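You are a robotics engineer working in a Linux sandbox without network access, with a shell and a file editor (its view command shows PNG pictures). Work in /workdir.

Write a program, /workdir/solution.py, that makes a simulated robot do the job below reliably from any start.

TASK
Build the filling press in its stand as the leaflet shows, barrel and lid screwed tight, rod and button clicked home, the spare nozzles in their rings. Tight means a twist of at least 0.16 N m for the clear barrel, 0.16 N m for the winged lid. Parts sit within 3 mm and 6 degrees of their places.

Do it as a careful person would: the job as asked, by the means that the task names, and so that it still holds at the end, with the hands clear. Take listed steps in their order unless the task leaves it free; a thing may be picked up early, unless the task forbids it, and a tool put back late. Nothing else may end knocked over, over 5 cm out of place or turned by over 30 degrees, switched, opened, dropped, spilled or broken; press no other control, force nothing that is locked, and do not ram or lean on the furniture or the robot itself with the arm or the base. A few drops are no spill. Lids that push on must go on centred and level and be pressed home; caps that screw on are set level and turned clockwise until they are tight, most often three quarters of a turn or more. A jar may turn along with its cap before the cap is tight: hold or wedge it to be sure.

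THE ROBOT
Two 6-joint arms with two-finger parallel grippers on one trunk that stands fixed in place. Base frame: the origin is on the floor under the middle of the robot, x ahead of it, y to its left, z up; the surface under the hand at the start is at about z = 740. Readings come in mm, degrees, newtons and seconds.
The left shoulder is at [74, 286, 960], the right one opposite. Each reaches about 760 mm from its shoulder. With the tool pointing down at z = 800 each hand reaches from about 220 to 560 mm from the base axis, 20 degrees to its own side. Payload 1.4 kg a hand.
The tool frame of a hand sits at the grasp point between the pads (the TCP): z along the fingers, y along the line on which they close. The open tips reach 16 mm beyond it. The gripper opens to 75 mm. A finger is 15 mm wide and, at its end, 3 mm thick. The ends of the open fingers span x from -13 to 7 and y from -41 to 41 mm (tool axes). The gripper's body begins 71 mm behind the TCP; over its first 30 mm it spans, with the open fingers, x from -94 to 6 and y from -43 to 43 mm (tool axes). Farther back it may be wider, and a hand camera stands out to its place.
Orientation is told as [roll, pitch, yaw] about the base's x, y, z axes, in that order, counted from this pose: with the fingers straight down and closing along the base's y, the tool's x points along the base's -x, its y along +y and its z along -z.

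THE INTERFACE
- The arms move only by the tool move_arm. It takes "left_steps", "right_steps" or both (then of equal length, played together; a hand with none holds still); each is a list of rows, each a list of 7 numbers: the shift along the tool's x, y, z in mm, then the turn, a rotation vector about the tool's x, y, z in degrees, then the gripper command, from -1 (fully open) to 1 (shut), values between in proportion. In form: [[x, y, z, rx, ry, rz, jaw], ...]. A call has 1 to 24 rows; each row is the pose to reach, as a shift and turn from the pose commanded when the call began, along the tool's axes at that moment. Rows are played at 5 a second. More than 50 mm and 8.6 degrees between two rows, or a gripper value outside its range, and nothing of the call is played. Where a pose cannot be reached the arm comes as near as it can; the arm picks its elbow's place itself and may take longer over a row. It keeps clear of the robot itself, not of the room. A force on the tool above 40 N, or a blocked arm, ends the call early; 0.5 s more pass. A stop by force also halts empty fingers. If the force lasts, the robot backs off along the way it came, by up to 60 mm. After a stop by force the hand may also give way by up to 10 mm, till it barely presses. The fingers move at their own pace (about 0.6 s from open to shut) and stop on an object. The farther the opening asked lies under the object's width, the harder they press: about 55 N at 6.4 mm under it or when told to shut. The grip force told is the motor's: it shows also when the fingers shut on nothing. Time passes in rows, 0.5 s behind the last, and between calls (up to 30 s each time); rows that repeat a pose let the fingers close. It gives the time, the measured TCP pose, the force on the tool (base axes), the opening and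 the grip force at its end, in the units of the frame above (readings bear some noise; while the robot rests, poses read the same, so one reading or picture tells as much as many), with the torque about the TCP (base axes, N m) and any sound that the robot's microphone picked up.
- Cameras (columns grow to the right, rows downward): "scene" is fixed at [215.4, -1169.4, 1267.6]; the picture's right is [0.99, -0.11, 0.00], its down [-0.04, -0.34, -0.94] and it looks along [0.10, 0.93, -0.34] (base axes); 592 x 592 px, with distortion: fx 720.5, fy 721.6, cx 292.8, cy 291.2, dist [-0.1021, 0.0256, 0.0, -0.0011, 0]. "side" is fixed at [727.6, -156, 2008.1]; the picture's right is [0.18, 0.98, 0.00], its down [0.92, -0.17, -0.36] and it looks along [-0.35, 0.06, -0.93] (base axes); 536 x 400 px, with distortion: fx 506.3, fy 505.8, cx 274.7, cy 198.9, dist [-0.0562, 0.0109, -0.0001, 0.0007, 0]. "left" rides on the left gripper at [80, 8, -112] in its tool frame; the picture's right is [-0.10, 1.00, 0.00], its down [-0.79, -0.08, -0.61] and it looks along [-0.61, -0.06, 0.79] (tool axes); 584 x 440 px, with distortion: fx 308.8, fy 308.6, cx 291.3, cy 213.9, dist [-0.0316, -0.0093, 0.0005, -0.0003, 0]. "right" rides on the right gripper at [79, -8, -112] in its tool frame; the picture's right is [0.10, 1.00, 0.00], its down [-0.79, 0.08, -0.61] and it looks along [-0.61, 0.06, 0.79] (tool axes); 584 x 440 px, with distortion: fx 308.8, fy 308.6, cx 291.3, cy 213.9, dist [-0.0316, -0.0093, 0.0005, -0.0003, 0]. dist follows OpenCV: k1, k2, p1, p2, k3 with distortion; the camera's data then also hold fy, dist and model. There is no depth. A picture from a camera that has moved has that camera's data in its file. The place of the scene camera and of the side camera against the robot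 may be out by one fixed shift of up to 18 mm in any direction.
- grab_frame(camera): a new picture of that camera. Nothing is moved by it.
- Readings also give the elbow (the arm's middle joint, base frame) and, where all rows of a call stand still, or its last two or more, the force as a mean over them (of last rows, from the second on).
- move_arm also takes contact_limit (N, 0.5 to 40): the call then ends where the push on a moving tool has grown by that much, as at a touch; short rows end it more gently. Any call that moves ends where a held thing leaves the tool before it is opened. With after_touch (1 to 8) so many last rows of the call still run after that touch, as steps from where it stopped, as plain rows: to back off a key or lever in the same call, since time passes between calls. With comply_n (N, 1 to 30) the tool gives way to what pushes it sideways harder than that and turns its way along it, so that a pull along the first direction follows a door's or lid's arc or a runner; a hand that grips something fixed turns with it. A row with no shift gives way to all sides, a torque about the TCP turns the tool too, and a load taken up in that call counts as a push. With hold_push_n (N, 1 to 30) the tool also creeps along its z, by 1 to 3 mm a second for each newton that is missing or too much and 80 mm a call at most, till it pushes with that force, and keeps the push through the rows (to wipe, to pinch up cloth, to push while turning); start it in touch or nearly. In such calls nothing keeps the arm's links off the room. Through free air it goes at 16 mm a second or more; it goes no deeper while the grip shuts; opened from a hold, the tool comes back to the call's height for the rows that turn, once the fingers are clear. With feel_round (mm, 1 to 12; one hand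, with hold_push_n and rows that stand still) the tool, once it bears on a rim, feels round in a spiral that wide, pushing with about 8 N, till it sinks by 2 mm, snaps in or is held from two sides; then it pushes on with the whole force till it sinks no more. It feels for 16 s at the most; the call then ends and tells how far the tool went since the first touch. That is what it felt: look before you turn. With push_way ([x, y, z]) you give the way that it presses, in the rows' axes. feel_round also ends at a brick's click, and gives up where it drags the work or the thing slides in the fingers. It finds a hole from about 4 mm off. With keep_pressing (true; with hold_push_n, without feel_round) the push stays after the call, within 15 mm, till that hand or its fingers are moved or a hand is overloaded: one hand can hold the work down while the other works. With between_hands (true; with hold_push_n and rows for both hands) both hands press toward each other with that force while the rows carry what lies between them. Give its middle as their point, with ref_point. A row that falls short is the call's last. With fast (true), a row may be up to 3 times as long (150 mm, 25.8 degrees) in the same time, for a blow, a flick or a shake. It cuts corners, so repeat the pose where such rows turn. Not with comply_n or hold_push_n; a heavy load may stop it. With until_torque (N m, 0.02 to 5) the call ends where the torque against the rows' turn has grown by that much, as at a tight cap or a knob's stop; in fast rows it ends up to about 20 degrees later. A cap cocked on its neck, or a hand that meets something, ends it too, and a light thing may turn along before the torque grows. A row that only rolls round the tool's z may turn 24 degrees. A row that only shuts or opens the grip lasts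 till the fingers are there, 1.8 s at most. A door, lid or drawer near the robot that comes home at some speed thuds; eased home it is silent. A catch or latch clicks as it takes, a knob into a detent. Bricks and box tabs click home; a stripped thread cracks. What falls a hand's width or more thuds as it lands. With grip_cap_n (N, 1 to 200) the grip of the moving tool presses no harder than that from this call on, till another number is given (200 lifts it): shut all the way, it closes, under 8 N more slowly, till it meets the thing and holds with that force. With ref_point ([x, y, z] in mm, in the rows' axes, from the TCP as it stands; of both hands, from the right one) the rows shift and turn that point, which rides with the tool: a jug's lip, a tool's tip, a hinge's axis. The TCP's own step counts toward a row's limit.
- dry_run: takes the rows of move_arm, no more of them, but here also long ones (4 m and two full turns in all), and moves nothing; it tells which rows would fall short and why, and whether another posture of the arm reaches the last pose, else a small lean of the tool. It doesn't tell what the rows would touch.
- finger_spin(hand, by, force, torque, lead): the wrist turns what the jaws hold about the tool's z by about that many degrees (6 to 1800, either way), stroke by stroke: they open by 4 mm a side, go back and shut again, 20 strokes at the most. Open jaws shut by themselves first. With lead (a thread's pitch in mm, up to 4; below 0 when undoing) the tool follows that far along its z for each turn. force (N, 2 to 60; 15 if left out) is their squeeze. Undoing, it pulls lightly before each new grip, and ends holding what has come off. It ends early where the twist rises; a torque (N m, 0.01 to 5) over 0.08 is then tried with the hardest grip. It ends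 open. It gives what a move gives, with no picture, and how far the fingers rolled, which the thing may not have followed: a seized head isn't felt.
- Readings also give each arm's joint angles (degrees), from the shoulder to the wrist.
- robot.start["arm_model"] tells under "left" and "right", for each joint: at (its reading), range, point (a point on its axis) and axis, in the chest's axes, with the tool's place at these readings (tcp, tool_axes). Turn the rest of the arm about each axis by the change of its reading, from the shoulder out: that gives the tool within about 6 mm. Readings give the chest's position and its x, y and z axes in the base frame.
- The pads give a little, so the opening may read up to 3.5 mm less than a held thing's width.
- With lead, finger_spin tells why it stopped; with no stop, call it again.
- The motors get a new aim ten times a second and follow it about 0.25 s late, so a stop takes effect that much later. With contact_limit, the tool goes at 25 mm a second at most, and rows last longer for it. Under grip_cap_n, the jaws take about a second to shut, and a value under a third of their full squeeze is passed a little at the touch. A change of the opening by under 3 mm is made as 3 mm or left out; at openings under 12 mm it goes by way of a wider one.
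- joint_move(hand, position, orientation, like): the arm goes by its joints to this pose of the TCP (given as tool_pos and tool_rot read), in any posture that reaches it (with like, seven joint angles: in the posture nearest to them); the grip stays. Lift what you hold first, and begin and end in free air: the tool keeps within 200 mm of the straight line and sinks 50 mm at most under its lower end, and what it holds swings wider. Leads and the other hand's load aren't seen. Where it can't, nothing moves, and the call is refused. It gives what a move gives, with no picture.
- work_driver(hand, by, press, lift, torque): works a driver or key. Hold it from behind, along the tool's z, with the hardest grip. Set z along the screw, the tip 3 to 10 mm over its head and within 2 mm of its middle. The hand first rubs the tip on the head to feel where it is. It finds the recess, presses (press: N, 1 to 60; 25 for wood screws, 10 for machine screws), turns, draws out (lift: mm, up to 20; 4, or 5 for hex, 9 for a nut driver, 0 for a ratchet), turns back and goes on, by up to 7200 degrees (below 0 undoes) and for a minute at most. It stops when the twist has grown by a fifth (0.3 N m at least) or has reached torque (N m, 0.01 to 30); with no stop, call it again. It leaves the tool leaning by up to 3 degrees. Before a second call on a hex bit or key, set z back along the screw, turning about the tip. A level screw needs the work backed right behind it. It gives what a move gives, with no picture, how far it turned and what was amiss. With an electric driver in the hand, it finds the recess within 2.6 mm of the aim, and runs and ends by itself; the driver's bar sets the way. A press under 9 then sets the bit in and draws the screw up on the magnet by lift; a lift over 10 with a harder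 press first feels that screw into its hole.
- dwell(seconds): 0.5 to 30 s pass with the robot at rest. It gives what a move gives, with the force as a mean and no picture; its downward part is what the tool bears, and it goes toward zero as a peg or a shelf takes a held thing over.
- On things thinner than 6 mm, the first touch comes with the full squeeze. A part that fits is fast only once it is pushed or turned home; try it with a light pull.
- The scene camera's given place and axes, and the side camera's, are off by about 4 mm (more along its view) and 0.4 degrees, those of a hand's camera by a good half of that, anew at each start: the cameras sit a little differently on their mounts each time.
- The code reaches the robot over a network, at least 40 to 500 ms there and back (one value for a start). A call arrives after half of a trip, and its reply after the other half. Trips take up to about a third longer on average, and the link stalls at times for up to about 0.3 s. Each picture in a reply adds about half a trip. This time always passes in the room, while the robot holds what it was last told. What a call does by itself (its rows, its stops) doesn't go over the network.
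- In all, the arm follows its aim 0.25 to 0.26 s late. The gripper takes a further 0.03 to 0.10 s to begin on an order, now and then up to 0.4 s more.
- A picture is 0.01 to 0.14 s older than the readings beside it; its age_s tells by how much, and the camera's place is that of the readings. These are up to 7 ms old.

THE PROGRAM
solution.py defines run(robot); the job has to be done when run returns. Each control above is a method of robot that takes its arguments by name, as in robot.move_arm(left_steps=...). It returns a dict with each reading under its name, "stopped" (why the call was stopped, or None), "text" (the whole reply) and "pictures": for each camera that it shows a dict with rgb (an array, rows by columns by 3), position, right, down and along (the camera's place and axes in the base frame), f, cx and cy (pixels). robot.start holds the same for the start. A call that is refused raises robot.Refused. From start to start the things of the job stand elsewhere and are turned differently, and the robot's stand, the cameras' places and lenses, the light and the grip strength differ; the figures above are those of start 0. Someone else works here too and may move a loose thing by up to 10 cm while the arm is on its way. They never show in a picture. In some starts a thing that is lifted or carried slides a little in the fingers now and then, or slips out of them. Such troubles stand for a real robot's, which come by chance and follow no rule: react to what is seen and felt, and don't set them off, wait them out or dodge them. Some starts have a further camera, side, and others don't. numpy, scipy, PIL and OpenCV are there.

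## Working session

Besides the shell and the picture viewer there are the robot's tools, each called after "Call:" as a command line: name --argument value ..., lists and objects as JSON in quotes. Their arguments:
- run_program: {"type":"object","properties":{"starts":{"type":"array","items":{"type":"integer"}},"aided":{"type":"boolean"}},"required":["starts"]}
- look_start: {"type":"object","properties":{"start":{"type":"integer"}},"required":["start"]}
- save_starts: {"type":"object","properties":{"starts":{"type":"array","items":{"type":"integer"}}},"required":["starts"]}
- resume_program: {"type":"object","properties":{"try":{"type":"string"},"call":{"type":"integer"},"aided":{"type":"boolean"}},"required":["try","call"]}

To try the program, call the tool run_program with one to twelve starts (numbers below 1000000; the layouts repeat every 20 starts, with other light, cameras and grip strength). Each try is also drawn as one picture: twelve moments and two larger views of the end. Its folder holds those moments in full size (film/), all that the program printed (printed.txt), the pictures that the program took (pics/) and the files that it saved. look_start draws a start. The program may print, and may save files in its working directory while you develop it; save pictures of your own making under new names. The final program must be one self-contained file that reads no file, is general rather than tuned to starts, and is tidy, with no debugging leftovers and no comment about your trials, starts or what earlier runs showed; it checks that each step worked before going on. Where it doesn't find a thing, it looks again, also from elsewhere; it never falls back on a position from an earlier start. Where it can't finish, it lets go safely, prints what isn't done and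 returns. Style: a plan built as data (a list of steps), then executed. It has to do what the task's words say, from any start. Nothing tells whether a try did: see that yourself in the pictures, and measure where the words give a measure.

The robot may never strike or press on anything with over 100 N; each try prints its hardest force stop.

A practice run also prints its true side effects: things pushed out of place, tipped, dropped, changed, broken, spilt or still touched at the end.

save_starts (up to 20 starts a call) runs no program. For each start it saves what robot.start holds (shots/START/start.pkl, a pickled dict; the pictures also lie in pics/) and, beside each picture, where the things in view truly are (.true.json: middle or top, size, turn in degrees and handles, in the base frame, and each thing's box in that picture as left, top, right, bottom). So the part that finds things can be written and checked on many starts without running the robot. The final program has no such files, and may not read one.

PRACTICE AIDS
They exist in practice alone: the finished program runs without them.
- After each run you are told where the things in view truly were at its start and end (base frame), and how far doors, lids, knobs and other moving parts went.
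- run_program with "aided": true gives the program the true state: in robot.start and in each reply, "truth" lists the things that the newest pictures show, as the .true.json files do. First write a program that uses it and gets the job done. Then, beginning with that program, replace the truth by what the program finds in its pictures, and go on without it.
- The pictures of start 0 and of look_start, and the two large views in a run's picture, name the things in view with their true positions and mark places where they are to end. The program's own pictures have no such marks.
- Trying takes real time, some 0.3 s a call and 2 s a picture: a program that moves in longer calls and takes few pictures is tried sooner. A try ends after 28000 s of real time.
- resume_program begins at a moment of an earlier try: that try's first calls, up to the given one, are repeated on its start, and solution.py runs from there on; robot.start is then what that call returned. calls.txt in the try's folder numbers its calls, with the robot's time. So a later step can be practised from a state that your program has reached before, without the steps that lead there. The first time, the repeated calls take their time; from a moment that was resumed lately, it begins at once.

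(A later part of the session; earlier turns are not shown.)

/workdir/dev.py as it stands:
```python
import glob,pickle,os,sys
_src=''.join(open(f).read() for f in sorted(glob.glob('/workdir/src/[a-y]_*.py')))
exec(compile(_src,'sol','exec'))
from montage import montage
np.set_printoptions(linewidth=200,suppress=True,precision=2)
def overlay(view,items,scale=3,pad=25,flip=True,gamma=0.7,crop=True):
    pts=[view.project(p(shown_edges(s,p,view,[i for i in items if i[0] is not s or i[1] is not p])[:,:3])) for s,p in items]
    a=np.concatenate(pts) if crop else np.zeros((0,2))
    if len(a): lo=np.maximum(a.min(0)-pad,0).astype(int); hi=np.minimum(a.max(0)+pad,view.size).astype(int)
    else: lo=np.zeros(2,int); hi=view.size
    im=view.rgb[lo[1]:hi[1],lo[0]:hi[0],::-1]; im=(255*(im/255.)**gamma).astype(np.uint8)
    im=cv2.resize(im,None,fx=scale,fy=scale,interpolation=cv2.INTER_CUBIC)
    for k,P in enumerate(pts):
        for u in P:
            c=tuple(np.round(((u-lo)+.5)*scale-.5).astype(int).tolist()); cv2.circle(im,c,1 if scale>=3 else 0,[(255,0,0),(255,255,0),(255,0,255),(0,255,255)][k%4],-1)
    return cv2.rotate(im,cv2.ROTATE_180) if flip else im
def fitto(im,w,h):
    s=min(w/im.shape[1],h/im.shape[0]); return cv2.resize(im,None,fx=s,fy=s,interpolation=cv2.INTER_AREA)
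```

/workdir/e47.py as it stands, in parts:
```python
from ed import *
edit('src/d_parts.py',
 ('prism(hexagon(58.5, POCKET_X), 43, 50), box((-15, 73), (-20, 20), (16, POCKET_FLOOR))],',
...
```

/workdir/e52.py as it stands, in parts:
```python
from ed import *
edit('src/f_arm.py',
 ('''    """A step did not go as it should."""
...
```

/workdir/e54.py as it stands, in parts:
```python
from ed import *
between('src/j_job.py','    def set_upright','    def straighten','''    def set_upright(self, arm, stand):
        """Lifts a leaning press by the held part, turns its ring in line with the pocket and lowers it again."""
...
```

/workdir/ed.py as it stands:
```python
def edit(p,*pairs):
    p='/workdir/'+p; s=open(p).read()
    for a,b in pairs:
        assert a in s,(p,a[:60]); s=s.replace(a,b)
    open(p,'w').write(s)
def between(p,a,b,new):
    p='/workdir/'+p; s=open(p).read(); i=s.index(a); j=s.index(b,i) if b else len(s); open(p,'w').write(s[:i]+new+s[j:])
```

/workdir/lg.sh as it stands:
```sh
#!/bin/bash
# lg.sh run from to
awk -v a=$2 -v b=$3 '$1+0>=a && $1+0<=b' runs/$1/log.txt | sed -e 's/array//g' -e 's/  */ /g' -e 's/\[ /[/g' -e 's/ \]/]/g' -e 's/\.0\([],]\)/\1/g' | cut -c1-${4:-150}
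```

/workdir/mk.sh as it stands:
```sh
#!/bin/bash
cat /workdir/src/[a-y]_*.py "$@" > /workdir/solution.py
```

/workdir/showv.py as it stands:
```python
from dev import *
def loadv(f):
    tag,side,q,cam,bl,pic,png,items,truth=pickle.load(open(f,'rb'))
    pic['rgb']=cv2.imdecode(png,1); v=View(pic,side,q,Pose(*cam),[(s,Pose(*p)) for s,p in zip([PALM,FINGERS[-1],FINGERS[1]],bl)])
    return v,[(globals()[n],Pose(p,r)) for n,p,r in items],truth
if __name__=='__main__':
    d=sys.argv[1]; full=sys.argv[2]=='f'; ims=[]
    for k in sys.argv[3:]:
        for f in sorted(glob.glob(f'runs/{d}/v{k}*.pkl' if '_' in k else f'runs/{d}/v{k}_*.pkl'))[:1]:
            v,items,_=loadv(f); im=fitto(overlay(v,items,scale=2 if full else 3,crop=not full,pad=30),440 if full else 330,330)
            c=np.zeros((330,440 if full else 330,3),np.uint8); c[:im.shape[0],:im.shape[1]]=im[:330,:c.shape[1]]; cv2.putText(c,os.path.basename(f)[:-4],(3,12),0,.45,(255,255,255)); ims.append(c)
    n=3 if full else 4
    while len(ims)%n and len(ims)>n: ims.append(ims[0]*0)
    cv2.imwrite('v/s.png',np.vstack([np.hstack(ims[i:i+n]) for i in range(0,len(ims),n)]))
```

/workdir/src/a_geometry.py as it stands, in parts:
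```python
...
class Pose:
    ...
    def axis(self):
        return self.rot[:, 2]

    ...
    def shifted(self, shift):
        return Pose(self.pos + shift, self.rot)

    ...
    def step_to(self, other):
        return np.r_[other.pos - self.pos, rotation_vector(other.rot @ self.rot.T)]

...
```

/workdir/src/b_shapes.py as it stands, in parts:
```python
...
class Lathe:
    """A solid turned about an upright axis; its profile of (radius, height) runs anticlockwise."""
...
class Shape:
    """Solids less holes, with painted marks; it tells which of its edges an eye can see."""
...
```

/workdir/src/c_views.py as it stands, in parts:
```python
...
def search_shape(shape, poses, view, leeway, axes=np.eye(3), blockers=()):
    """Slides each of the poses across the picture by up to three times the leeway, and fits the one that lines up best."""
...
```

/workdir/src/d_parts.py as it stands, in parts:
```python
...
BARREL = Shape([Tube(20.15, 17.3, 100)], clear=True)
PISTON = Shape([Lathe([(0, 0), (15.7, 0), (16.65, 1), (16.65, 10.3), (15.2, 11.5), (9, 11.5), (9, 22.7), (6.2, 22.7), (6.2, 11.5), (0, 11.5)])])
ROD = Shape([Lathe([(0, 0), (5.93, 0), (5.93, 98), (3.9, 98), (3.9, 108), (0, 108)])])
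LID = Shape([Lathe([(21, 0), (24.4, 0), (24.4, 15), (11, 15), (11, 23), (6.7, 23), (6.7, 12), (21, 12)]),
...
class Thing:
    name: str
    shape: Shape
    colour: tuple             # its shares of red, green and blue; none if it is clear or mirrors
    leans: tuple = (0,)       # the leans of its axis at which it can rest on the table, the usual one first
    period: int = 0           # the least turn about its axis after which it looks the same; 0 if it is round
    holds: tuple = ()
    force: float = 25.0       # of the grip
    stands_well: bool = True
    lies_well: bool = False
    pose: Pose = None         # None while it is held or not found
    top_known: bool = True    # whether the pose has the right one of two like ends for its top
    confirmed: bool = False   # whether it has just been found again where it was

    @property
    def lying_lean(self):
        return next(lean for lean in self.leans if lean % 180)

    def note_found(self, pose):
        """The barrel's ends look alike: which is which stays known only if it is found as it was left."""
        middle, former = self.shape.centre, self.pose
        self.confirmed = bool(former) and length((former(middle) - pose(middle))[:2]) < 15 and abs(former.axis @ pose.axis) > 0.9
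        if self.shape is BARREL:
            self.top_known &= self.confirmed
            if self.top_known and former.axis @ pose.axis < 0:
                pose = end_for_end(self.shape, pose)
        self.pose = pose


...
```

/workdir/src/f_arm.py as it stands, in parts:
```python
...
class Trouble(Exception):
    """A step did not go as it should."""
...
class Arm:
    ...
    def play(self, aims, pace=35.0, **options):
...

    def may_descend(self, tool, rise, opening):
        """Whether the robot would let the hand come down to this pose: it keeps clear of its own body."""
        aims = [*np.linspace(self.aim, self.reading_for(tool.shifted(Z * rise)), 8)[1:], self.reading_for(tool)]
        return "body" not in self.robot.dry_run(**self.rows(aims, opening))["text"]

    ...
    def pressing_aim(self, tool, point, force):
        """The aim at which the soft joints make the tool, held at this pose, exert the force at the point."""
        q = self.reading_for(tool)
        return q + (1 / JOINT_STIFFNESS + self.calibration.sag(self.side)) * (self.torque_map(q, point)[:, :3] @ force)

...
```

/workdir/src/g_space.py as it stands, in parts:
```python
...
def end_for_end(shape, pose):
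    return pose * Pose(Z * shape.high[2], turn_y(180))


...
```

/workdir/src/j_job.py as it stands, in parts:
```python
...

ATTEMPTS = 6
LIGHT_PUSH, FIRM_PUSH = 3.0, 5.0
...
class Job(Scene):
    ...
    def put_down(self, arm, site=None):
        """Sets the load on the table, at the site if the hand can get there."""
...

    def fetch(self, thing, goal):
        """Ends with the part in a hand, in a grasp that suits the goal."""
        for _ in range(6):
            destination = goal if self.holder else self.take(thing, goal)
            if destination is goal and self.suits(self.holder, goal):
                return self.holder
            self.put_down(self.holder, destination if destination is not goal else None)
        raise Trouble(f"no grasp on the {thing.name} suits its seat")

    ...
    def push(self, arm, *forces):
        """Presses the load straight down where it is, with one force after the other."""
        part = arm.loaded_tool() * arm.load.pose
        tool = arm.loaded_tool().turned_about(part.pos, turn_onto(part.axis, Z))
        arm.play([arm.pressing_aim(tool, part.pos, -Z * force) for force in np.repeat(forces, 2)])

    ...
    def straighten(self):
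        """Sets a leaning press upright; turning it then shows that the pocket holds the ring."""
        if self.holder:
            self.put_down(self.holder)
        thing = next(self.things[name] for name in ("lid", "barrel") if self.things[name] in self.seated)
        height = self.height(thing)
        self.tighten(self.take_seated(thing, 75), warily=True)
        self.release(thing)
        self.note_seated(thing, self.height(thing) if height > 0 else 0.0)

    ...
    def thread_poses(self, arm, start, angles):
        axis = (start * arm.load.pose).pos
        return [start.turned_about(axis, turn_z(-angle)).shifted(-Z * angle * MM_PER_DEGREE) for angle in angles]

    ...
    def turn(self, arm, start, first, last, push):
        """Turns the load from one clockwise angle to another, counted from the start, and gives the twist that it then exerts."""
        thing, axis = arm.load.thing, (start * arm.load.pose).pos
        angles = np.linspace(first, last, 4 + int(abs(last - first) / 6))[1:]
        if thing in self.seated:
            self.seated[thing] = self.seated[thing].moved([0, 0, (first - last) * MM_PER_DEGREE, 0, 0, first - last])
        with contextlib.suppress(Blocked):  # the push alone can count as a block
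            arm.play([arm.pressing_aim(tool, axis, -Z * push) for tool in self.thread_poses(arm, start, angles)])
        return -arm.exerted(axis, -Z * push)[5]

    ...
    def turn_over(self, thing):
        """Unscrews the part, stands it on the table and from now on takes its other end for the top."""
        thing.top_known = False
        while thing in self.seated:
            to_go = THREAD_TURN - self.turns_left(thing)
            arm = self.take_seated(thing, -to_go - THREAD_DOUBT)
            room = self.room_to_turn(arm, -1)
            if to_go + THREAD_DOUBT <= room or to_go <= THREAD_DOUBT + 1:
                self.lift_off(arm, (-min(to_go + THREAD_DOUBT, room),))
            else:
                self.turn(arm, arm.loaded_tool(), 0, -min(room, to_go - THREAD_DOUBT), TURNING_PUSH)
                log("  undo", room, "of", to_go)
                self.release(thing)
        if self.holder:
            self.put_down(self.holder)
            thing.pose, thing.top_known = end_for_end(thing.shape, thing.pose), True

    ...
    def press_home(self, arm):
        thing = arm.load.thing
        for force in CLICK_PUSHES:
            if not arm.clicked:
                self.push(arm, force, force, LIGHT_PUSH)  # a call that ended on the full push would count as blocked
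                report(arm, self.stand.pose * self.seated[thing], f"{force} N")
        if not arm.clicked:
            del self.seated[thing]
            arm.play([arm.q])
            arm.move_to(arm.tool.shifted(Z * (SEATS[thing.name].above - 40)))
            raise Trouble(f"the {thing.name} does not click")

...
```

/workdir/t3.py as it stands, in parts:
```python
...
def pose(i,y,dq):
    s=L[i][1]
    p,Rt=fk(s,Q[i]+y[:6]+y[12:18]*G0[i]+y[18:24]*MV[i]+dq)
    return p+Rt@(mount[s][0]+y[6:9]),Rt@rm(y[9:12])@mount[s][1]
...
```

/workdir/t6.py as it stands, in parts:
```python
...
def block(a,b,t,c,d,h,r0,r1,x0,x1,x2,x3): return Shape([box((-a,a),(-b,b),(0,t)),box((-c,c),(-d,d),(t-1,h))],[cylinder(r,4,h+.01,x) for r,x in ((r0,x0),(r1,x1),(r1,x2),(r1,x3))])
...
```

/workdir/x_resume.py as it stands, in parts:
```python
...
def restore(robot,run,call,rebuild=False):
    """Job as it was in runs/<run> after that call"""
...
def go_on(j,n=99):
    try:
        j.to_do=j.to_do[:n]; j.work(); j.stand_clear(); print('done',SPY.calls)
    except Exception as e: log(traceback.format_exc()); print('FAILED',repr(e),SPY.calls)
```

View /workdir/v/s.png

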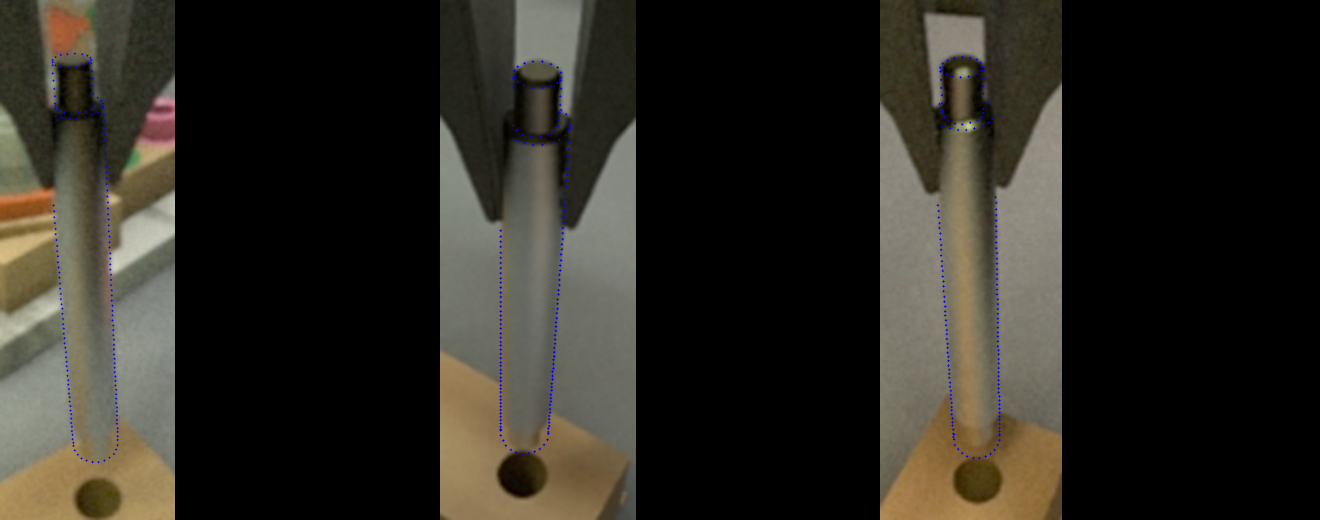

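```bash
cd /workdir && grep -h "thread takes" runs/052*/log.txt; cat > t55.py <<'EOF'
from showv import *
import re
def rod(a,r=3.9): return Shape([Lathe([(0, 0), (r, 0),(r,a),(5.93, a), (5.93, 98), (3.9, 98), (3.9, 108), (0, 108)])])
R=[ROD,rod(8),rod(10),rod(12),rod(10,4.5)]
rows=[]
for f in sorted(glob.glob('runs/05[2-5]*/v*hand*.pkl')+glob.glob('runs/049*/v*hand*.pkl')+glob.glob('runs/052_start25/v[67]*measure_rod.pkl')):
    v,items,T=loadv(f)
    if items[0][0] is not ROD: continue
    p=items[0][1]; fs=[search_shape(r,[p],v,(1.2,1.2,1.2,1,1,1)) for r in R]
    rows.append([x.match for x in fs]); print(f[5:],np.array(rows[-1]),p.step_to(fs[2].pose))
print(np.mean(rows,0))
EOF
python3 t55.py
```

```text
449   thread takes True ([577.0, 25.0, 837.0], [787.0, 887.0], -139.0, 0)
407   thread takes False ([522.0, 102.0, 837.0], [787.0, 887.0], -111.0, 180)
332   thread takes True ([357.0, -121.0, 837.0], [787.0, 887.0], -75.0, 0)
378   thread takes False ([528.0, 79.0, 837.0], [787.0, 887.0], -130.0, 180)
399   thread takes True ([480.0, 116.0, 837.0], [787.0, 887.0], -89.0, 0)
485   thread takes False ([577.0, 7.0, 837.0], [787.0, 887.0], -83.0, 180)
560   thread takes True ([670.0, 78.0, 837.0], [787.0, 887.0], 100.0, 0)
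049_start25/v689_hand_.pkl [0.82 0.79 0.81 0.85 0.75] [-0.24  0.17  0.02  0.13  0.17 -0.  ]
049_start25/v693_hand_.pkl [0.8  0.85 0.92 0.9  0.85] [ 1.88 -1.19 -0.04 -0.28 -0.45  0.  ]
049_start27/v737_hand_.pkl [0.82 0.85 0.87 0.83 0.85] [-1.04 -1.35 -0.38 -0.97  0.72  0.02]
049_start27/v741_hand_.pkl [0.82 0.81 0.86 0.81 0.86] [-1.45 -0.6  -0.22 -0.38  0.95 -0.  ]
049_start28/v451_hand_.pkl [0.8  0.88 0.9  0.88 0.91] [ 0.26  0.12  0.1   0.09 -0.21  0.  ]
049_start28/v455_hand_.pkl [0.82 0.73 0.72 0.72 0.76] [-0.09 -0.07 -0.86 -0.41  0.61 -0.  ]
049_start28/v468_hand_.pkl [0.78 0.72 0.75 0.76 0.73] [ 0.12  0.12 -0.33 -0.1   0.2  -0.  ]
049_start28/v480_hand_.pkl [0.8  0.73 0.71 0.7  0.76] [-0.97 -0.55 -1.07 -0.49  0.88  0.  ]
049_start30/v739_hand_.pkl [0.8  0.85 0.9  0.84 0.89] [-1.12  1.13 -0.55  0.94  0.94 -0.01]
049_start30/v743_hand_.pkl [0.83 0.86 0.9  0.87 0.87] [-1.39  0.95 -0.03  0.42  0.59  0.  ]
049_start31/v577_hand_.pkl [0.83 0.85 0.93 0.9  0.88] [ 1.21 -0.8  -0.1  -0.09 -0.09  0.01]
049_start31/v581_hand_.pkl [0.85 0.9  0.95 0.92 0.89] [ 1.87 -0.77 -0.04 -0.12 -0.27  0.  ]
052_start25/v515_hand_.pkl [0.8  0.69 0.68 0.65 0.68] [-1.38  0.5   0.    0.18  0.32 -0.  ]
052_start25/v519_hand_.pkl [0.77 0.79 0.84 0.89 0.82] [ 1.18 -0.77  0.27  0.36  0.53 -0.  ]
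052_start25/v551_hand_.pkl [0.72 0.71 0.69 0.68 0.69] [ 0.56 -0.28 -0.1   0.06  0.02 -0.  ]
052_start25/v583_hand_.pkl [0.84 0.79 0.83 0.79 0.78] [-0.78  0.34 -0.84  0.41  0.81 -0.03]
052_start25/v693_measure_rod.pkl [0.63 0.64 0.65 0.59 0.65] [ 0.09 -0.47 -0.4   0.34 -0.2  -0.29]
052_start25/v697_measure_rod.pkl [0.6  0.53 0.58 0.52 0.57] [ 0.12  0.2  -0.04 -0.2   0.11  0.39]
052_start25/v795_measure_rod.pkl [0.64 0.6  0.64 0.6  0.66] [-0.31 -0.37 -0.97  0.46 -0.26  0.07]
052_start25/v799_measure_rod.pkl [0.62 0.62 0.62 0.62 0.63] [-0.51 -0.22 -1.11  0.29 -0.16  0.23]
052_start25/v808_hand_.pkl [0.93 0.93 0.93 0.92 0.93] [ 0.03  0.01  0.15  0.03 -0.02 -0.01]
052_start25/v813_hand_.pkl [0.99 0.99 0.98 0.99 0.98] [ 0.17 -0.09  0.01 -0.04 -0.09 -0.  ]
052_start26/v753_hand_.pkl [0.71 0.73 0.78 0.76 0.78] [-0.75  0.42 -1.05  0.16  0.33 -0.  ]
052_start26/v757_hand_.pkl [0.73 0.81 0.83 0.81 0.8 ] [ 0.37 -0.25  0.15 -0.25 -0.35 -0.  ]
052_start28/v383_hand_.pkl [0.78 0.84 0.88 0.88 0.88] [-0.71 -0.32 -0.04 -0.18  0.39 -0.  ]
052_start28/v387_hand_.pkl [0.83 0.87 0.87 0.82 0.84] [-1.05 -0.64 -0.74 -0.62  1.01 -0.  ]
052_start30/v764_hand_.pkl [0.84 0.86 0.91 0.89 0.88] [ 0.38 -0.54  0.09 -0.34 -0.23  0.  ]
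052_start30/v768_hand_.pkl [0.78 0.86 0.9  0.9  0.91] [ 0.55 -0.32  0.22 -0.25 -0.43 -0.  ]
052_start32/v450_hand_.pkl [0.82 0.84 0.92 0.88 0.92] [ 0.23 -1.35  0.19 -0.85 -0.13  0.01]
052_start32/v454_hand_.pkl [0.82 0.88 0.9  0.88 0.9 ] [-0.52  0.25 -0.25  0.21  0.45 -0.  ]
052_start35/v903_hand_.pkl [0.84 0.83 0.84 0.91 0.81] [-0.3   0.32 -0.    0.34  0.31 -0.  ]
052_start35/v907_hand_.pkl [0.84 0.84 0.85 0.92 0.84] [ 0.53 -0.23 -0.09  0.09  0.2   0.  ]
052_start64/v659_hand_.pkl [0.85 0.88 0.9  0.96 0.86] [ 0.54 -0.5  -0.   -0.08 -0.07  0.  ]
052_start64/v663_hand_.pkl [0.89 0.87 0.87 0.93 0.85] [-1.13  0.45 -0.02  0.13  0.35 -0.  ]
055_start25/v563_hand_.pkl [0.72 0.77 0.77 0.82 0.74] [ 0.15 -0.04  0.01  0.17  0.45 -0.  ]
055_start25/v567_hand_.pkl [0.78 0.83 0.88 0.87 0.76] [ 1.93 -1.1  -0.08 -0.21 -0.44  0.  ]
[0.79 0.8  0.83 0.82 0.81]
```

```bash
cd /workdir && python3 - <<'EOF'
from ed import *
edit('src/d_parts.py',('Lathe([(0, 0), (5.93, 0), (5.93, 98), (3.9, 98), (3.9, 108), (0, 108)])','Lathe([(0, 0), (3.9, 0), (3.9, 10), (5.93, 10), (5.93, 98), (3.9, 98), (3.9, 108), (0, 108)])'))
EOF
cat > x_e1.py <<'EOF'
def run(robot):
    j=restore(robot,'052_start25',790)
    rod=j.things['rod']; rod.pose=end_for_end(ROD,rod.pose).shifted([7,-2,0]); rod.confirmed=True
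    def note_found(pose): rod.pose=pose if pose.axis@rod.pose.axis>0 else end_for_end(ROD,pose); rod.confirmed=True
    rod.note_found=note_found
    go_on(j)
EOF
./mk.sh x_job.py x_resume.py x_e1.py
```

```text
(no output)
```

Call:
resume_program --try "052_start25" --call 790 --aided true

```text
start 25: the program ran to its end; ended at 1592 s after 191 calls; force stops 0; side effects: fp rod is still touched; picture: runs/056_start25/film.png
truly, at the start (base frame, mm): press stand middle [577.0, -15.0, 765.0], turned -90.0 degrees; nozzle ring middle [472.0, 74.0, 747.0], turned 149.0 degrees; pink nozzle middle [608.0, 182.0, 759.0], turned 43.0 degrees; yellow nozzle middle [517.0, 266.0, 759.0], turned 42.0 degrees; green nozzle middle [313.0, 134.0, 759.0], turned 20.0 degrees; piston middle [502.0, -185.0, 751.0], turned 2.0 degrees; clear barrel middle [363.0, 4.0, 760.0], turned -10.0 degrees; plunger rod middle [393.0, 89.0, 798.0], turned -82.0 degrees; winged lid middle [385.0, -105.0, 751.0], turned -174.0 degrees; thumb button middle [673.0, -97.0, 752.0], turned -4.0 degrees; crank handle middle [347.0, 460.0, 756.0], turned -90.0 degrees; rubber chuck middle [347.0, 525.0, 750.0], turned -90.0 degrees; small wheel middle [427.0, 525.0, 754.0], turned -90.0 degrees; drying block middle [383.0, 154.0, 756.0], turned -82.0 degrees; green felt pen middle [447.0, 414.0, 758.0], turned -90.0 degrees; pen rest middle [447.0, 409.0, 749.0], turned -90.0 degrees
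truly, at the end (base frame, mm): press stand middle [577.0, -15.0, 765.0], turned -90.0 degrees; nozzle ring middle [577.0, 26.0, 791.0], turned 150.0 degrees; pink nozzle middle [577.0, -75.0, 779.0], turned -30.0 degrees; yellow nozzle middle [576.0, 26.0, 782.0], turned -46.0 degrees; green nozzle middle [576.0, -34.0, 779.0], turned -18.0 degrees; piston middle [576.0, 26.0, 812.0], turned -5.0 degrees; clear barrel middle [577.0, 26.0, 837.0], turned -137.0 degrees; plunger rod middle [574.0, 28.0, 906.0], turned 29.0 degrees; winged lid middle [356.0, -105.0, 751.0], turned 178.0 degrees; thumb button middle [673.0, -97.0, 752.0], turned -4.0 degrees; drying block middle [382.0, 155.0, 756.0], turned -82.0 degrees; leaflet middle [835.0, -28.0, 873.0], turned -96.0 degrees; purple pen holder middle [590.0, 415.0, 782.0], turned -90.0 degrees; green felt pen middle [447.0, 414.0, 758.0], turned -90.0 degrees; thumb nut middle [522.0, 420.0, 747.0], turned -90.0 degrees; pen rest middle [447.0, 409.0, 749.0], turned -90.0 degrees
rod: the rod does not click
rod: the left arm did not get there: stopped in row 12 (left hand): the arm was blocked; the commanded pose is now the measured one
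rod: the rod does not click
rod: the rod does not click
rod: the rod does not click
FAILED SystemError('same trouble again') 981
```

```bash
cd /workdir && ./lg.sh 056_start25 504 1400 170 | grep -v -E "stroke|grip|measure lid|turned"
```

```text
790 ===== click_home rod
790 take rod left tilt 90 80 False [498.99 152.87 746.05] ('relay', ([458.98, 41.97, 746.05]), np.False_)
795 measure rod 0.71 139 [0.42 2.75 -0.08 -0. 0. -1.48] 0.71
802 wider 0.78 0.55 [-5.55 -0.65 13.68 0. -4.7 0.05]
802 in hand 0.78 111 [-5.55 -0.65 13.68 0. -4.7 0.05]
807 in hand 0.75 121 [0.23 0.34 -1.04 0. 0.41 -0.11]
809 put down [-2.61 1.12 -3.12 0.27 0.51 0.13]
811 take rod left tilt 70 80 False [456.09 43.27 746.05] to goal
815 measure rod 0.71 180 [1.82 -1.84 -0.58 0. -0. 0.16] 0.71
825 in hand 0.81 118 [1.44 0.29 -0.01 -0.04 -0.1 0.43]
830 in hand 0.93 118 [0.98 0.65 1.3 -0.06 -1.31 0.62]
834 glance 20 120
834 measure stand 0.86 548 [0.01 -0.07 0.42 -0.12 0.1 0.6] 0.86
834 refined 0.0 0 [0. 0. 0.]
844 over at [-1.5 -4. 11.2] lean [-1. 0.5] yaw 0.0 F [0.8 -0.2 -0.]
845 touch at [0.5 1.5 9.1] lean [0.3 -0.2] yaw 0.1 F [1.4 -0.6 -1.7]
846 rocked at [2.1 1.4 9.] lean [-0. -0.6] yaw -0.3 F [-0.3 -0.4 -3.]
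847 rocked at [3.7 1.2 9.1] lean [0.2 -1.] yaw -0.3 F [-0.5 0.2 -2.9]
848 rocked at [-2.1 -3. -1.7] lean [-1.2 0.3] yaw 0.0 F [-0.9 0.1 -1.8]
849 down at [-1.5 -2. -2.6] lean [-0.1 -0.3] yaw 0.1 F [-0.6 -0.1 -2.6]
850 6 N at [-2.7 0.3 -3.9] lean [-0.2 0.2] yaw -0.1 F [0.2 -0.3 -3.1]
851 10 N at [-2.3 -0.8 -3.3] lean [-0.1 -0.1] yaw 0.0 F [0.2 0.4 -3.]
852 14 N at [-2.4 0.3 -3.1] lean [-0.1 0.] yaw 0.1 F [-0. -0.4 -3.1]
853 17 N at [-3.4 1.4 -3.6] lean [-0. 0.1] yaw 0.2 F [0. -0.3 -3.1]
854 20 N at [-3.6 1.9 -3.4] lean [-0.2 -0.] yaw 0.5 F [0. -0.1 -3.1]
855 24 N at [-4.1 -0.1 -3.3] lean [-0.1 -0.] yaw 0.2 F [0.2 0.2 -3.1]
857 TROUBLE the rod does not click
865 in hand 0.88 118 [1.48 0.45 2.77 -0.05 -0.4 0.52]
869 glance 30 40
869 measure stand 0.83 579 [-3.25 -0.82 -0.36 -0.21 0.25 -0.44] 0.83
869 refined 0.0 0 [0. 0. 0.]
879 over at [-1. -4.3 9.9] lean [-1.1 0.5] yaw -0.4 F [-0.1 -0. 0.8]
880 touch at [-2.8 -4.1 -1.2] lean [-1.1 0.5] yaw 0.3 F [1.1 -0.6 -0.8]
881 down at [-1. -3.4 -1.8] lean [0.6 -0.1] yaw 0.0 F [-0.9 0.5 -2.5]
882 6 N at [-3.2 -0.4 -3.7] lean [-0. -0.3] yaw 0.2 F [-0.2 0.4 -3.]
883 10 N at [-3.8 1.9 -3.4] lean [-0.1 -0.1] yaw 0.2 F [-0.2 -1. -3.4]
884 14 N at [-4.4 0.3 -3.8] lean [-0.2 0.4] yaw -0.2 F [0.3 -0.3 -3.1]
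885 17 N at [-4.1 0.6 -3.2] lean [-0.1 -0.3] yaw -0.1 F [-0.2 0. -3.1]
886 20 N at [-4.2 -0.5 -3.2] lean [-0.1 0.1] yaw 0.2 F [0.4 0.6 -3.]
887 >> stopped in row 12 (left hand): the arm was blocked; the commanded pose is now the measured one
887 TROUBLE the left arm did not get there: stopped in row 12 (left hand): the arm was blocked; the commanded pose is now the measured one
903 glance 0 40
903 measure stand 0.77 868 [1.7 -1.32 -1.32 -0.18 0.01 0.17] 0.77
903 refined 0.73 488 [-0.3 0.98 -0.61]
911 6 N at [-0.5 1.2 -2.5] lean [-0. 0.1] yaw 0.1 F [-0. -0.1 -2.8]
912 10 N at [-1.3 0.5 -3.1] lean [-0. 0.3] yaw 0.2 F [0.2 0.1 -2.9]
913 14 N at [0.3 -0.3 -2.1] lean [-0.1 -0.7] yaw 0.2 F [-0.3 0.3 -3.2]
914 17 N at [-0.2 0.2 -2.] lean [-0. -0.] yaw 0.3 F [-0.1 -0.1 -3.1]
915 20 N at [0.5 0.2 -2.4] lean [0.1 -0.2] yaw 0.4 F [-0.1 0.2 -2.9]
916 24 N at [0.8 -0.7 -2.5] lean [0.2 -0.4] yaw 0.6 F [-0.1 0.5 -3.2]
918 TROUBLE the rod does not click
926 in hand 0.9 170 [-1.53 0.26 1.83 -0.08 -1.16 0.25]
930 glance 0 40
930 measure stand 0.84 518 [-1.51 3.08 -0.24 -0.14 0.27 0.24] 0.84
930 refined 0.83 244 [0.58 0.34 0.28]
940 over at [-1.8 -4.5 9.8] lean [-1.2 0.6] yaw -0.1 F [0.2 0. 1.2]
941 touch at [1.4 0.9 4.4] lean [0.3 -0.] yaw -0.0 F [-0.3 0.5 0.7]
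942 down at [1.2 0.3 -0.] lean [0.3 0.] yaw -0.2 F [-0.8 0.3 -2.2]
943 6 N at [1.1 -0.8 -3.] lean [-0.1 0.] yaw -0.1 F [-0.1 0.2 -2.8]
944 10 N at [1.6 -0.8 -2.4] lean [-0. -0.2] yaw -0.0 F [-0. 0. -3.1]
945 14 N at [0.7 0.4 -2.9] lean [-0. 0.1] yaw -0.0 F [-0.2 -0.3 -3.]
946 17 N at [-0.1 -0.2 -3.6] lean [-0.2 0.6] yaw -0.0 F [0.5 -0.1 -2.8]
947 20 N at [0.2 0.7 -3.4] lean [-0. 0.] yaw -0.0 F [-0.1 -0.2 -2.9]
948 24 N at [0.8 1.7 -3.] lean [-0.1 -0.4] yaw -0.1 F [-0.4 -0.2 -3.1]
950 TROUBLE the rod does not click
958 in hand 0.92 170 [-1.49 0.03 1.39 -0.03 -0.81 0.07]
962 glance 0 40
962 measure stand 0.83 597 [-0.18 -0.01 0.24 -0.24 0.26 -0.26] 0.83
962 refined 0.83 358 [-0.13 -1.88 0.7]
969 over at [0.3 0.1 17.1] lean [-0.1 0.] yaw 0.0 F [0.2 0. 0.6]
970 touch at [-0.3 -2.4 8.2] lean [-0.4 0.2] yaw -0.1 F [0.7 -0.2 -0.4]
971 rocked at [1.6 -1.2 7.6] lean [-0.4 -0.3] yaw -0.3 F [0.3 -0.3 -3.2]
972 rocked at [-0.7 -1.5 -2.5] lean [-1. 0.2] yaw 0.0 F [-0.5 0. -1.3]
973 down at [-0.6 -1.2 -3.] lean [0.2 0.2] yaw 0.2 F [-0.1 -0. -2.8]
974 6 N at [-0.4 0.5 -3.2] lean [0.1 -0.2] yaw 0.2 F [-0.2 -0.2 -3.2]
975 10 N at [-0.1 1.2 -2.6] lean [-0. -0.4] yaw 0.3 F [-0.3 -0.1 -3.2]
976 14 N at [-0.1 0.1 -3.2] lean [-0. 0.] yaw 0.3 F [0. 0.2 -2.9]
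977 17 N at [-0. 1.2 -2.9] lean [-0. -0.1] yaw 0.4 F [-0.1 -0.2 -3.]
978 20 N at [-0.2 1.7 -3.4] lean [-0.3 -0.2] yaw 0.3 F [-0.3 -0.3 -3.]
979 24 N at [-2.4 0.5 -3.5] lean [-0.3 0.1] yaw 0.3 F [0.1 -0.1 -3.3]
981 TROUBLE the rod does not click
981 Traceback (most recent call last):
```

```bash
cd /workdir && cat > e55.py <<'EOF'
from ed import *
edit('src/d_parts.py',
 ('''    confirmed: bool = False ''','''    mixed_up: bool = False    # whether track of its like ends has ever been lost
    confirmed: bool = False '''),
 ('''        """The barrel's ends look alike: which is which stays known only if it is found as it was left."""''',
  '''        """The barrel's ends look alike, and so do the rod's: which is which stays known only if it is found as it was left."""'''),
 ('''        if self.shape is BARREL:
            self.top_known &= self.confirmed
''','''        if self.shape is BARREL or self.shape is ROD and pose.axis[2] < 0.9:
            self.top_known &= self.confirmed
            self.mixed_up |= not self.confirmed
'''))
edit('src/f_arm.py',
 ('''    def may_descend(self''','''    def press(self, aims):
        """Plays aims that lie beyond what the tool bears on; the push alone may count as a block."""
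        with contextlib.suppress(Blocked):
            self.play(aims)

    def may_descend(self'''))
edit('src/j_job.py',
 ('''        with contextlib.suppress(Blocked):  # the push alone can count as a block
            arm.play([arm.pressing_aim(tool, axis, -Z * push) for tool in self.thread_poses(arm, start, angles)])
''','''        arm.press([arm.pressing_aim(tool, axis, -Z * push) for tool in self.thread_poses(arm, start, angles)])
'''),
 ('arm.play([arm.pressing_aim(tool, part.pos, -Z * force)','arm.press([arm.pressing_aim(tool, part.pos, -Z * force)'),
 ('  # a call that ended on the full push would count as blocked',''),
 ('ATTEMPTS = 6','ATTEMPTS = 8'),
 ('''        if self.holder:
            self.put_down(self.holder)
            thing.pose, thing.top_known = end_for_end(thing.shape, thing.pose), True
''','''        if self.holder:
            self.reverse(thing)
'''),
 ('''    def fetch(self, thing, goal):''','''    def reverse(self, thing):
        """Puts the held part down and from now on takes its other end for the top."""
        thing.top_known = True
        self.put_down(self.holder)
        thing.pose = end_for_end(thing.shape, thing.pose)

    def fetch(self, thing, goal):'''),
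 ('''        """Unscrews the part, stands it on the table and from now on takes its other end for the top."""
''','''        """Unscrews the part and reverses it."""
'''),
 ('''            raise Trouble(f"the {thing.name} does not click")''','''            if thing.mixed_up and thing.shape is ROD:  # only one of its ends clicks
                self.reverse(thing)
            raise Trouble(f"the {thing.name} does not click")'''))
EOF
python3 e55.py; cat > x_e1.py <<'EOF'
def run(robot):
    j=restore(robot,'056_start25',855)
    rod=j.things['rod']; rod.mixed_up=True; rod.top_known=False
    j.to_do=j.to_do[:1]
    go_on(j)
EOF
./mk.sh x_job.py x_resume.py x_e1.py
```

```text
(no output)
```

Call:
resume_program --try "056_start25" --call 855 --aided true

```text
start 25: the program ran to its end; ended at 2130 s after 444 calls; force stops 2, the hardest at 40 N; side effects: fp rod is still touched; picture: runs/057_start25/film.png
truly, at the start (base frame, mm): press stand middle [577.0, -15.0, 765.0], turned -90.0 degrees; nozzle ring middle [472.0, 74.0, 747.0], turned 149.0 degrees; pink nozzle middle [608.0, 182.0, 759.0], turned 43.0 degrees; yellow nozzle middle [517.0, 266.0, 759.0], turned 42.0 degrees; green nozzle middle [313.0, 134.0, 759.0], turned 20.0 degrees; piston middle [502.0, -185.0, 751.0], turned 2.0 degrees; clear barrel middle [363.0, 4.0, 760.0], turned -10.0 degrees; plunger rod middle [393.0, 89.0, 798.0], turned -82.0 degrees; winged lid middle [385.0, -105.0, 751.0], turned -174.0 degrees; thumb button middle [673.0, -97.0, 752.0], turned -4.0 degrees; crank handle middle [347.0, 460.0, 756.0], turned -90.0 degrees; rubber chuck middle [347.0, 525.0, 750.0], turned -90.0 degrees; small wheel middle [427.0, 525.0, 754.0], turned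 -90.0 degrees; drying block middle [383.0, 154.0, 756.0], turned -82.0 degrees; green felt pen middle [447.0, 414.0, 758.0], turned -90.0 degrees; pen rest middle [447.0, 409.0, 749.0], turned -90.0 degrees
truly, at the end (base frame, mm): press stand middle [577.0, -15.0, 765.0], turned -90.0 degrees; nozzle ring middle [556.0, -10.0, 816.0], turned 120.0 degrees; pink nozzle middle [577.0, -76.0, 779.0], turned -30.0 degrees; yellow nozzle middle [518.0, -34.0, 774.0], turned -86.0 degrees; green nozzle middle [577.0, -34.0, 779.0], turned -19.0 degrees; piston middle [495.0, -50.0, 751.0], turned -118.0 degrees; clear barrel middle [527.0, -30.0, 787.0], turned 50.0 degrees; plunger rod middle [240.0, 448.0, 975.0], turned -113.0 degrees; winged lid middle [356.0, -105.0, 751.0], turned 178.0 degrees; thumb button middle [673.0, -97.0, 752.0], turned -4.0 degrees; crank handle middle [347.0, 460.0, 756.0], turned -90.0 degrees; rubber chuck middle [347.0, 525.0, 750.0], turned -90.0 degrees; green felt pen middle [447.0, 414.0, 758.0], turned -90.0 degrees; small wheel middle [427.0, 525.0, 754.0], turned -90.0 degrees; pen rest middle [447.0, 409.0, 749.0], turned -90.0 degrees; drive wheel middle [402.0, 620.0, 753.0], turned -90.0 degrees
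rod: the rod is not in the fingers as it should be
rod: the stand is nowhere to be seen
rod: the stand is nowhere to be seen
FAILED SystemError('same trouble again') 1299
```

```bash
cd /workdir && ./lg.sh 057_start25 504 1400 170
```

```text
855 ===== click_home rod
856 6 N at [-62.7 -0.5 -75.8] lean [-0.3 6.] yaw 0.5 F [-0.4 -0. 0.1]
857 10 N at [-90.6 -2.6 -103.7] lean [-0.3 5.9] yaw 0.5 F [1.1 -0.4 -1.3]
858 14 N at [-88. -1.1 -92.3] lean [1.3 0.7] yaw 0.5 F [4.9 -1.3 -6.]
859 17 N at [-98. -4.1 -99.5] lean [0.2 2.8] yaw 0.2 F [2.5 -0. -3.3]
860 20 N at [-101.8 -5.6 -98.] lean [0.3 1.4] yaw -0.1 F [2.9 -0.9 -4.4]
861 24 N at [-133.2 -7. -124.4] lean [-0.2 6.1] yaw -0.2 F [1.7 -1. -2.3]
868 TROUBLE the rod is not in the fingers as it should be
892 locate rod 6
892 find rod [0.6 0.51 0.49] None ([572, 221, 746], [738, 754], 147, 90)
966 locate rod 24
966 find rod [0.64 0.46 0.44] (([560.93, 232.74, 746.05]), 90) ([572, 221, 746], [738, 754], 147, 90)
966 take rod left tilt 60 80 False [531.56 187.42 746.05] to goal
972 measure rod 0.65 185 [7.29 -2.1 -1.24 0.01 -0.01 -0.52] 0.65
972 take rod left tilt 70 80 False [597.59 275.95 746.05] to goal
976 measure rod 0.52 180 [-0.7 0.5 -2.58 0.03 -0.02 0.1] 0.52
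995 locate rod 6
995 find rod [0.67 0.49 0.48] None ([572, 221, 746], [738, 754], 147, 90)
1069 locate rod 24
1069 find rod [0.65 0.54 0.49] (([560.96, 232.91, 746.05]), 90) ([572, 221, 746], [738, 754], 147, 90)
1069 take rod left tilt 60 80 False [531.72 187.52 746.05] to goal
1075 measure rod 0.6 185 [6.22 -4.04 -0.91 -0. 0. -0.17] 0.6
1075 take rod left tilt 70 80 False [596.43 274.26 746.05] to goal
1079 measure rod 0.6 177 [0.25 2.83 -2.05 0.01 -0.01 0.19] 0.6
1085 grip [-0.61 0.09 2.53] [-2.83 0.69 3.14] 10.9
1088 in hand 0.94 114 [0.3 0.47 -0.16 -0.04 -0.23 0.42]
1093 in hand 0.98 116 [0.4 0.16 0.13 -0.02 -0.51 0.26]
1097 glance 20 120
1097 moved? 0.25 199 0.23 230
1097 measure stand 0.44 618 [0.12 -0.02 -0.11 -0.17 0.06 -0.28] 0.44
1116 locate stand 6
1116 find stand [0.49 0.28 0.27] None ([577, -15, 765], [740, 790], -90, 0)
1190 locate stand 24
1190 find stand [0.48 0.29 0.] None ([577, -15, 765], [740, 790], -90, 0)
1190 TROUBLE the stand is nowhere to be seen
1202 in hand 0.96 115 [-0.27 0.33 1.52 -0.04 -0.86 0.41]
1206 glance 20 120
1206 moved? 0.2 188 0.17 203
1206 measure stand 0.39 576 [1.37 0.14 0.39 -0.08 0.03 -1.53] 0.39
1225 locate stand 6
1225 find stand [0.48 0.29 0.27] None ([577, -15, 765], [740, 790], -90, 0)
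1299 locate stand 24
1299 find stand [0.47 0.28 0.] None ([577, -15, 765], [740, 790], -90, 0)
1299 TROUBLE the stand is nowhere to be seen
1299 Traceback (most recent call last):
```

```bash
cd /workdir && cat t47.py | head -40; cat surv.py | head -30
```

```text
from t37 import *
run,c,name=sys.argv[1],int(sys.argv[2]),sys.argv[3].replace('_',' ')
j=state(run,c); V,T=loads(f'runs/{run}/s{c}.pkl'); t=j.things[name]; j.brightness=0; em=EdgeMap(V); tr=np.array(T[name]['centre'],float); print(T[name])
for lean in t.leans:
    C=em.candidates(t.shape,rest_poses(t,lean),25,(-1,0,1))
    for k,p in enumerate(C):
        m=p(t.shape.centre)
        if length((m-tr)[:2])<35:
            others=[x for x in j.things.values() if x.pose and x is not t and x not in j.seated]
            print(lean,k,m,round(bearing(p.axis)),'agree %.2f'%j.agreement(t,p,V,0.3)[0],'room',round(min(h.distance(m*[1,1,0]+Z*TABLE) for x in others for h in j.space.room(x))),'leaf',[round(h.distance(m*[1,1,0]+Z*TABLE)) for h in j.space.leaflets])
near=best_views(tr,V,6)
cv2.imwrite('v/s.png',np.hstack([crop(v,tr,size=220) for v in near]))
from dev import *
import json,time
NAMES={'press stand':'stand','drying block':'block','nozzle ring':'ring','clear barrel':'barrel','plunger rod':'rod','winged lid':'lid','thumb button':'button','piston':'piston','green nozzle':'green nozzle','pink nozzle':'pink nozzle','yellow nozzle':'yellow nozzle'}
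def rawsurvey(d):
    if os.path.exists(d+'/log.pkl'):
        start,log=pickle.load(open(d+'/log.pkl','rb')); T={}
        for r in [start]+[g for *_,g in log]:
            for t in r.get('truth',[]): T[NAMES.get(t['name'],t['name'])]=t
        R=[(s,inverse(s,read_pose(o,s)),g['pictures'][s]) for s,aim,o1,o,g in log]
    else: R,start,T=pickle.load(open(d+'/survey.pkl','rb'))
    if not T:
        for f in glob.glob(f"shots/{int(d.split('start')[1])%20}/pics/*.true.json"):
            j=json.load(open(f)); j=j.get('things',j) if isinstance(j,dict) else j
            for t in j: T[NAMES.get(t['name'],t['name'])]=t
    cal=Calibration(start)
    return cal,[View(p,s,q,cal.camera(s,q)[0],gripper_shapes(cal.tool(s,q),75)) for s,q,p in R],T
def loadsurvey(d):
    cal,V,T=rawsurvey(d); f=d+'/cal2.pkl'
    if os.path.exists(f):
        cal.values,cal.information,cams,pts=pickle.load(open(f,'rb')); cal.prior=cal.values
        for v,c in zip(V,cams): v.move_to(Pose(*c))
    else:
        pts=cal.adjust_to_pictures(V); pickle.dump((cal.values,cal.information,[(v.camera.pos,v.camera.rot) for v in V],pts),open(f,'wb'))
    return cal,V,T,pts
def tmid(t): return np.array(t['centre'],float)+(turn_z(t['yaw'])@[10,0,0] if 'stand' in t['name'] else 0)
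DIRS=[f'runs/012_start{k}' for k in range(10)]+['runs/015_start0','runs/020_start1','runs/020_start5']
def lying(shape,lean):
    p=Pose(rot=turn_y(lean)); pts=p(np.concatenate([s.corners for s in shape.solids])); c=p(shape.centre)
    return p.shifted([-c[0],-c[1],TABLE-pts[:,2].min()])
def yaws(p,period,step): return [p.turned_about(Z*0,turn_z(a)) for a in np.arange(0,period,step)]
```

```bash
cd /workdir && ls && wc -l src/*.py && cat mk.sh && df -h . | tail -1 && ls runs | tail -20
```

```text
bak
dev.py
dry.npy
e47.py
e48.py
e49.py
e50.py
e51.py
e52.py
e53.py
e54.py
e55.py
ed.py
kin.py
lay.py
lg.sh
lib0.py
lib1.py
lib2.py
log.txt
meas.py
mk.sh
montage.py
o1.txt
o2.txt
pics
runs
sfm.py
shots
showv.py
solution.py
src
start0
surv.py
t1.py
t10.py
t11.py
t12.py
t13.py
t14.py
t15.py
t16.py
t17.py
t18.py
t19.py
t2.py
t20.py
t21.py
t22.py
t23.py
t24.py
t25.py
t26.py
t27.py
t28.py
t29.py
t3.py
t30.py
t31.py
t32.py
t33.py
t34.py
t35.py
t36.py
t37.py
t38.py
t39.py
t4.py
t40.py
t41.py
t42.py
t43.py
t44.py
t45.py
t46.py
t47.py
t48.py
t49.py
t5.py
t50.py
t51.py
t52.py
t53.py
t54.py
t55.py
t6.py
t7.py
t8.py
t9.py
v
x_aided.py
x_e1.py
x_fric.py
x_job.py
x_resume.py
x_run.py
x_survey.py
   194 src/a_geometry.py
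   175 src/b_shapes.py
   173 src/c_views.py
   106 src/d_parts.py
   196 src/e_calibration.py
   161 src/f_arm.py
   363 src/g_space.py
   116 src/h_find.py
   273 src/i_scene.py
   601 src/j_job.py
  2358 total
#!/bin/bash
cat /workdir/src/[a-y]_*.py "$@" > /workdir/solution.py
/dev/vda        252G   10G   72G  13% /
049_start26
049_start27
049_start28
049_start30
049_start31
049_start64
050_start25
051_start25
052_start25
052_start26
052_start28
052_start30
052_start32
052_start35
052_start64
053_start64
054_start25
055_start25
056_start25
057_start25
```

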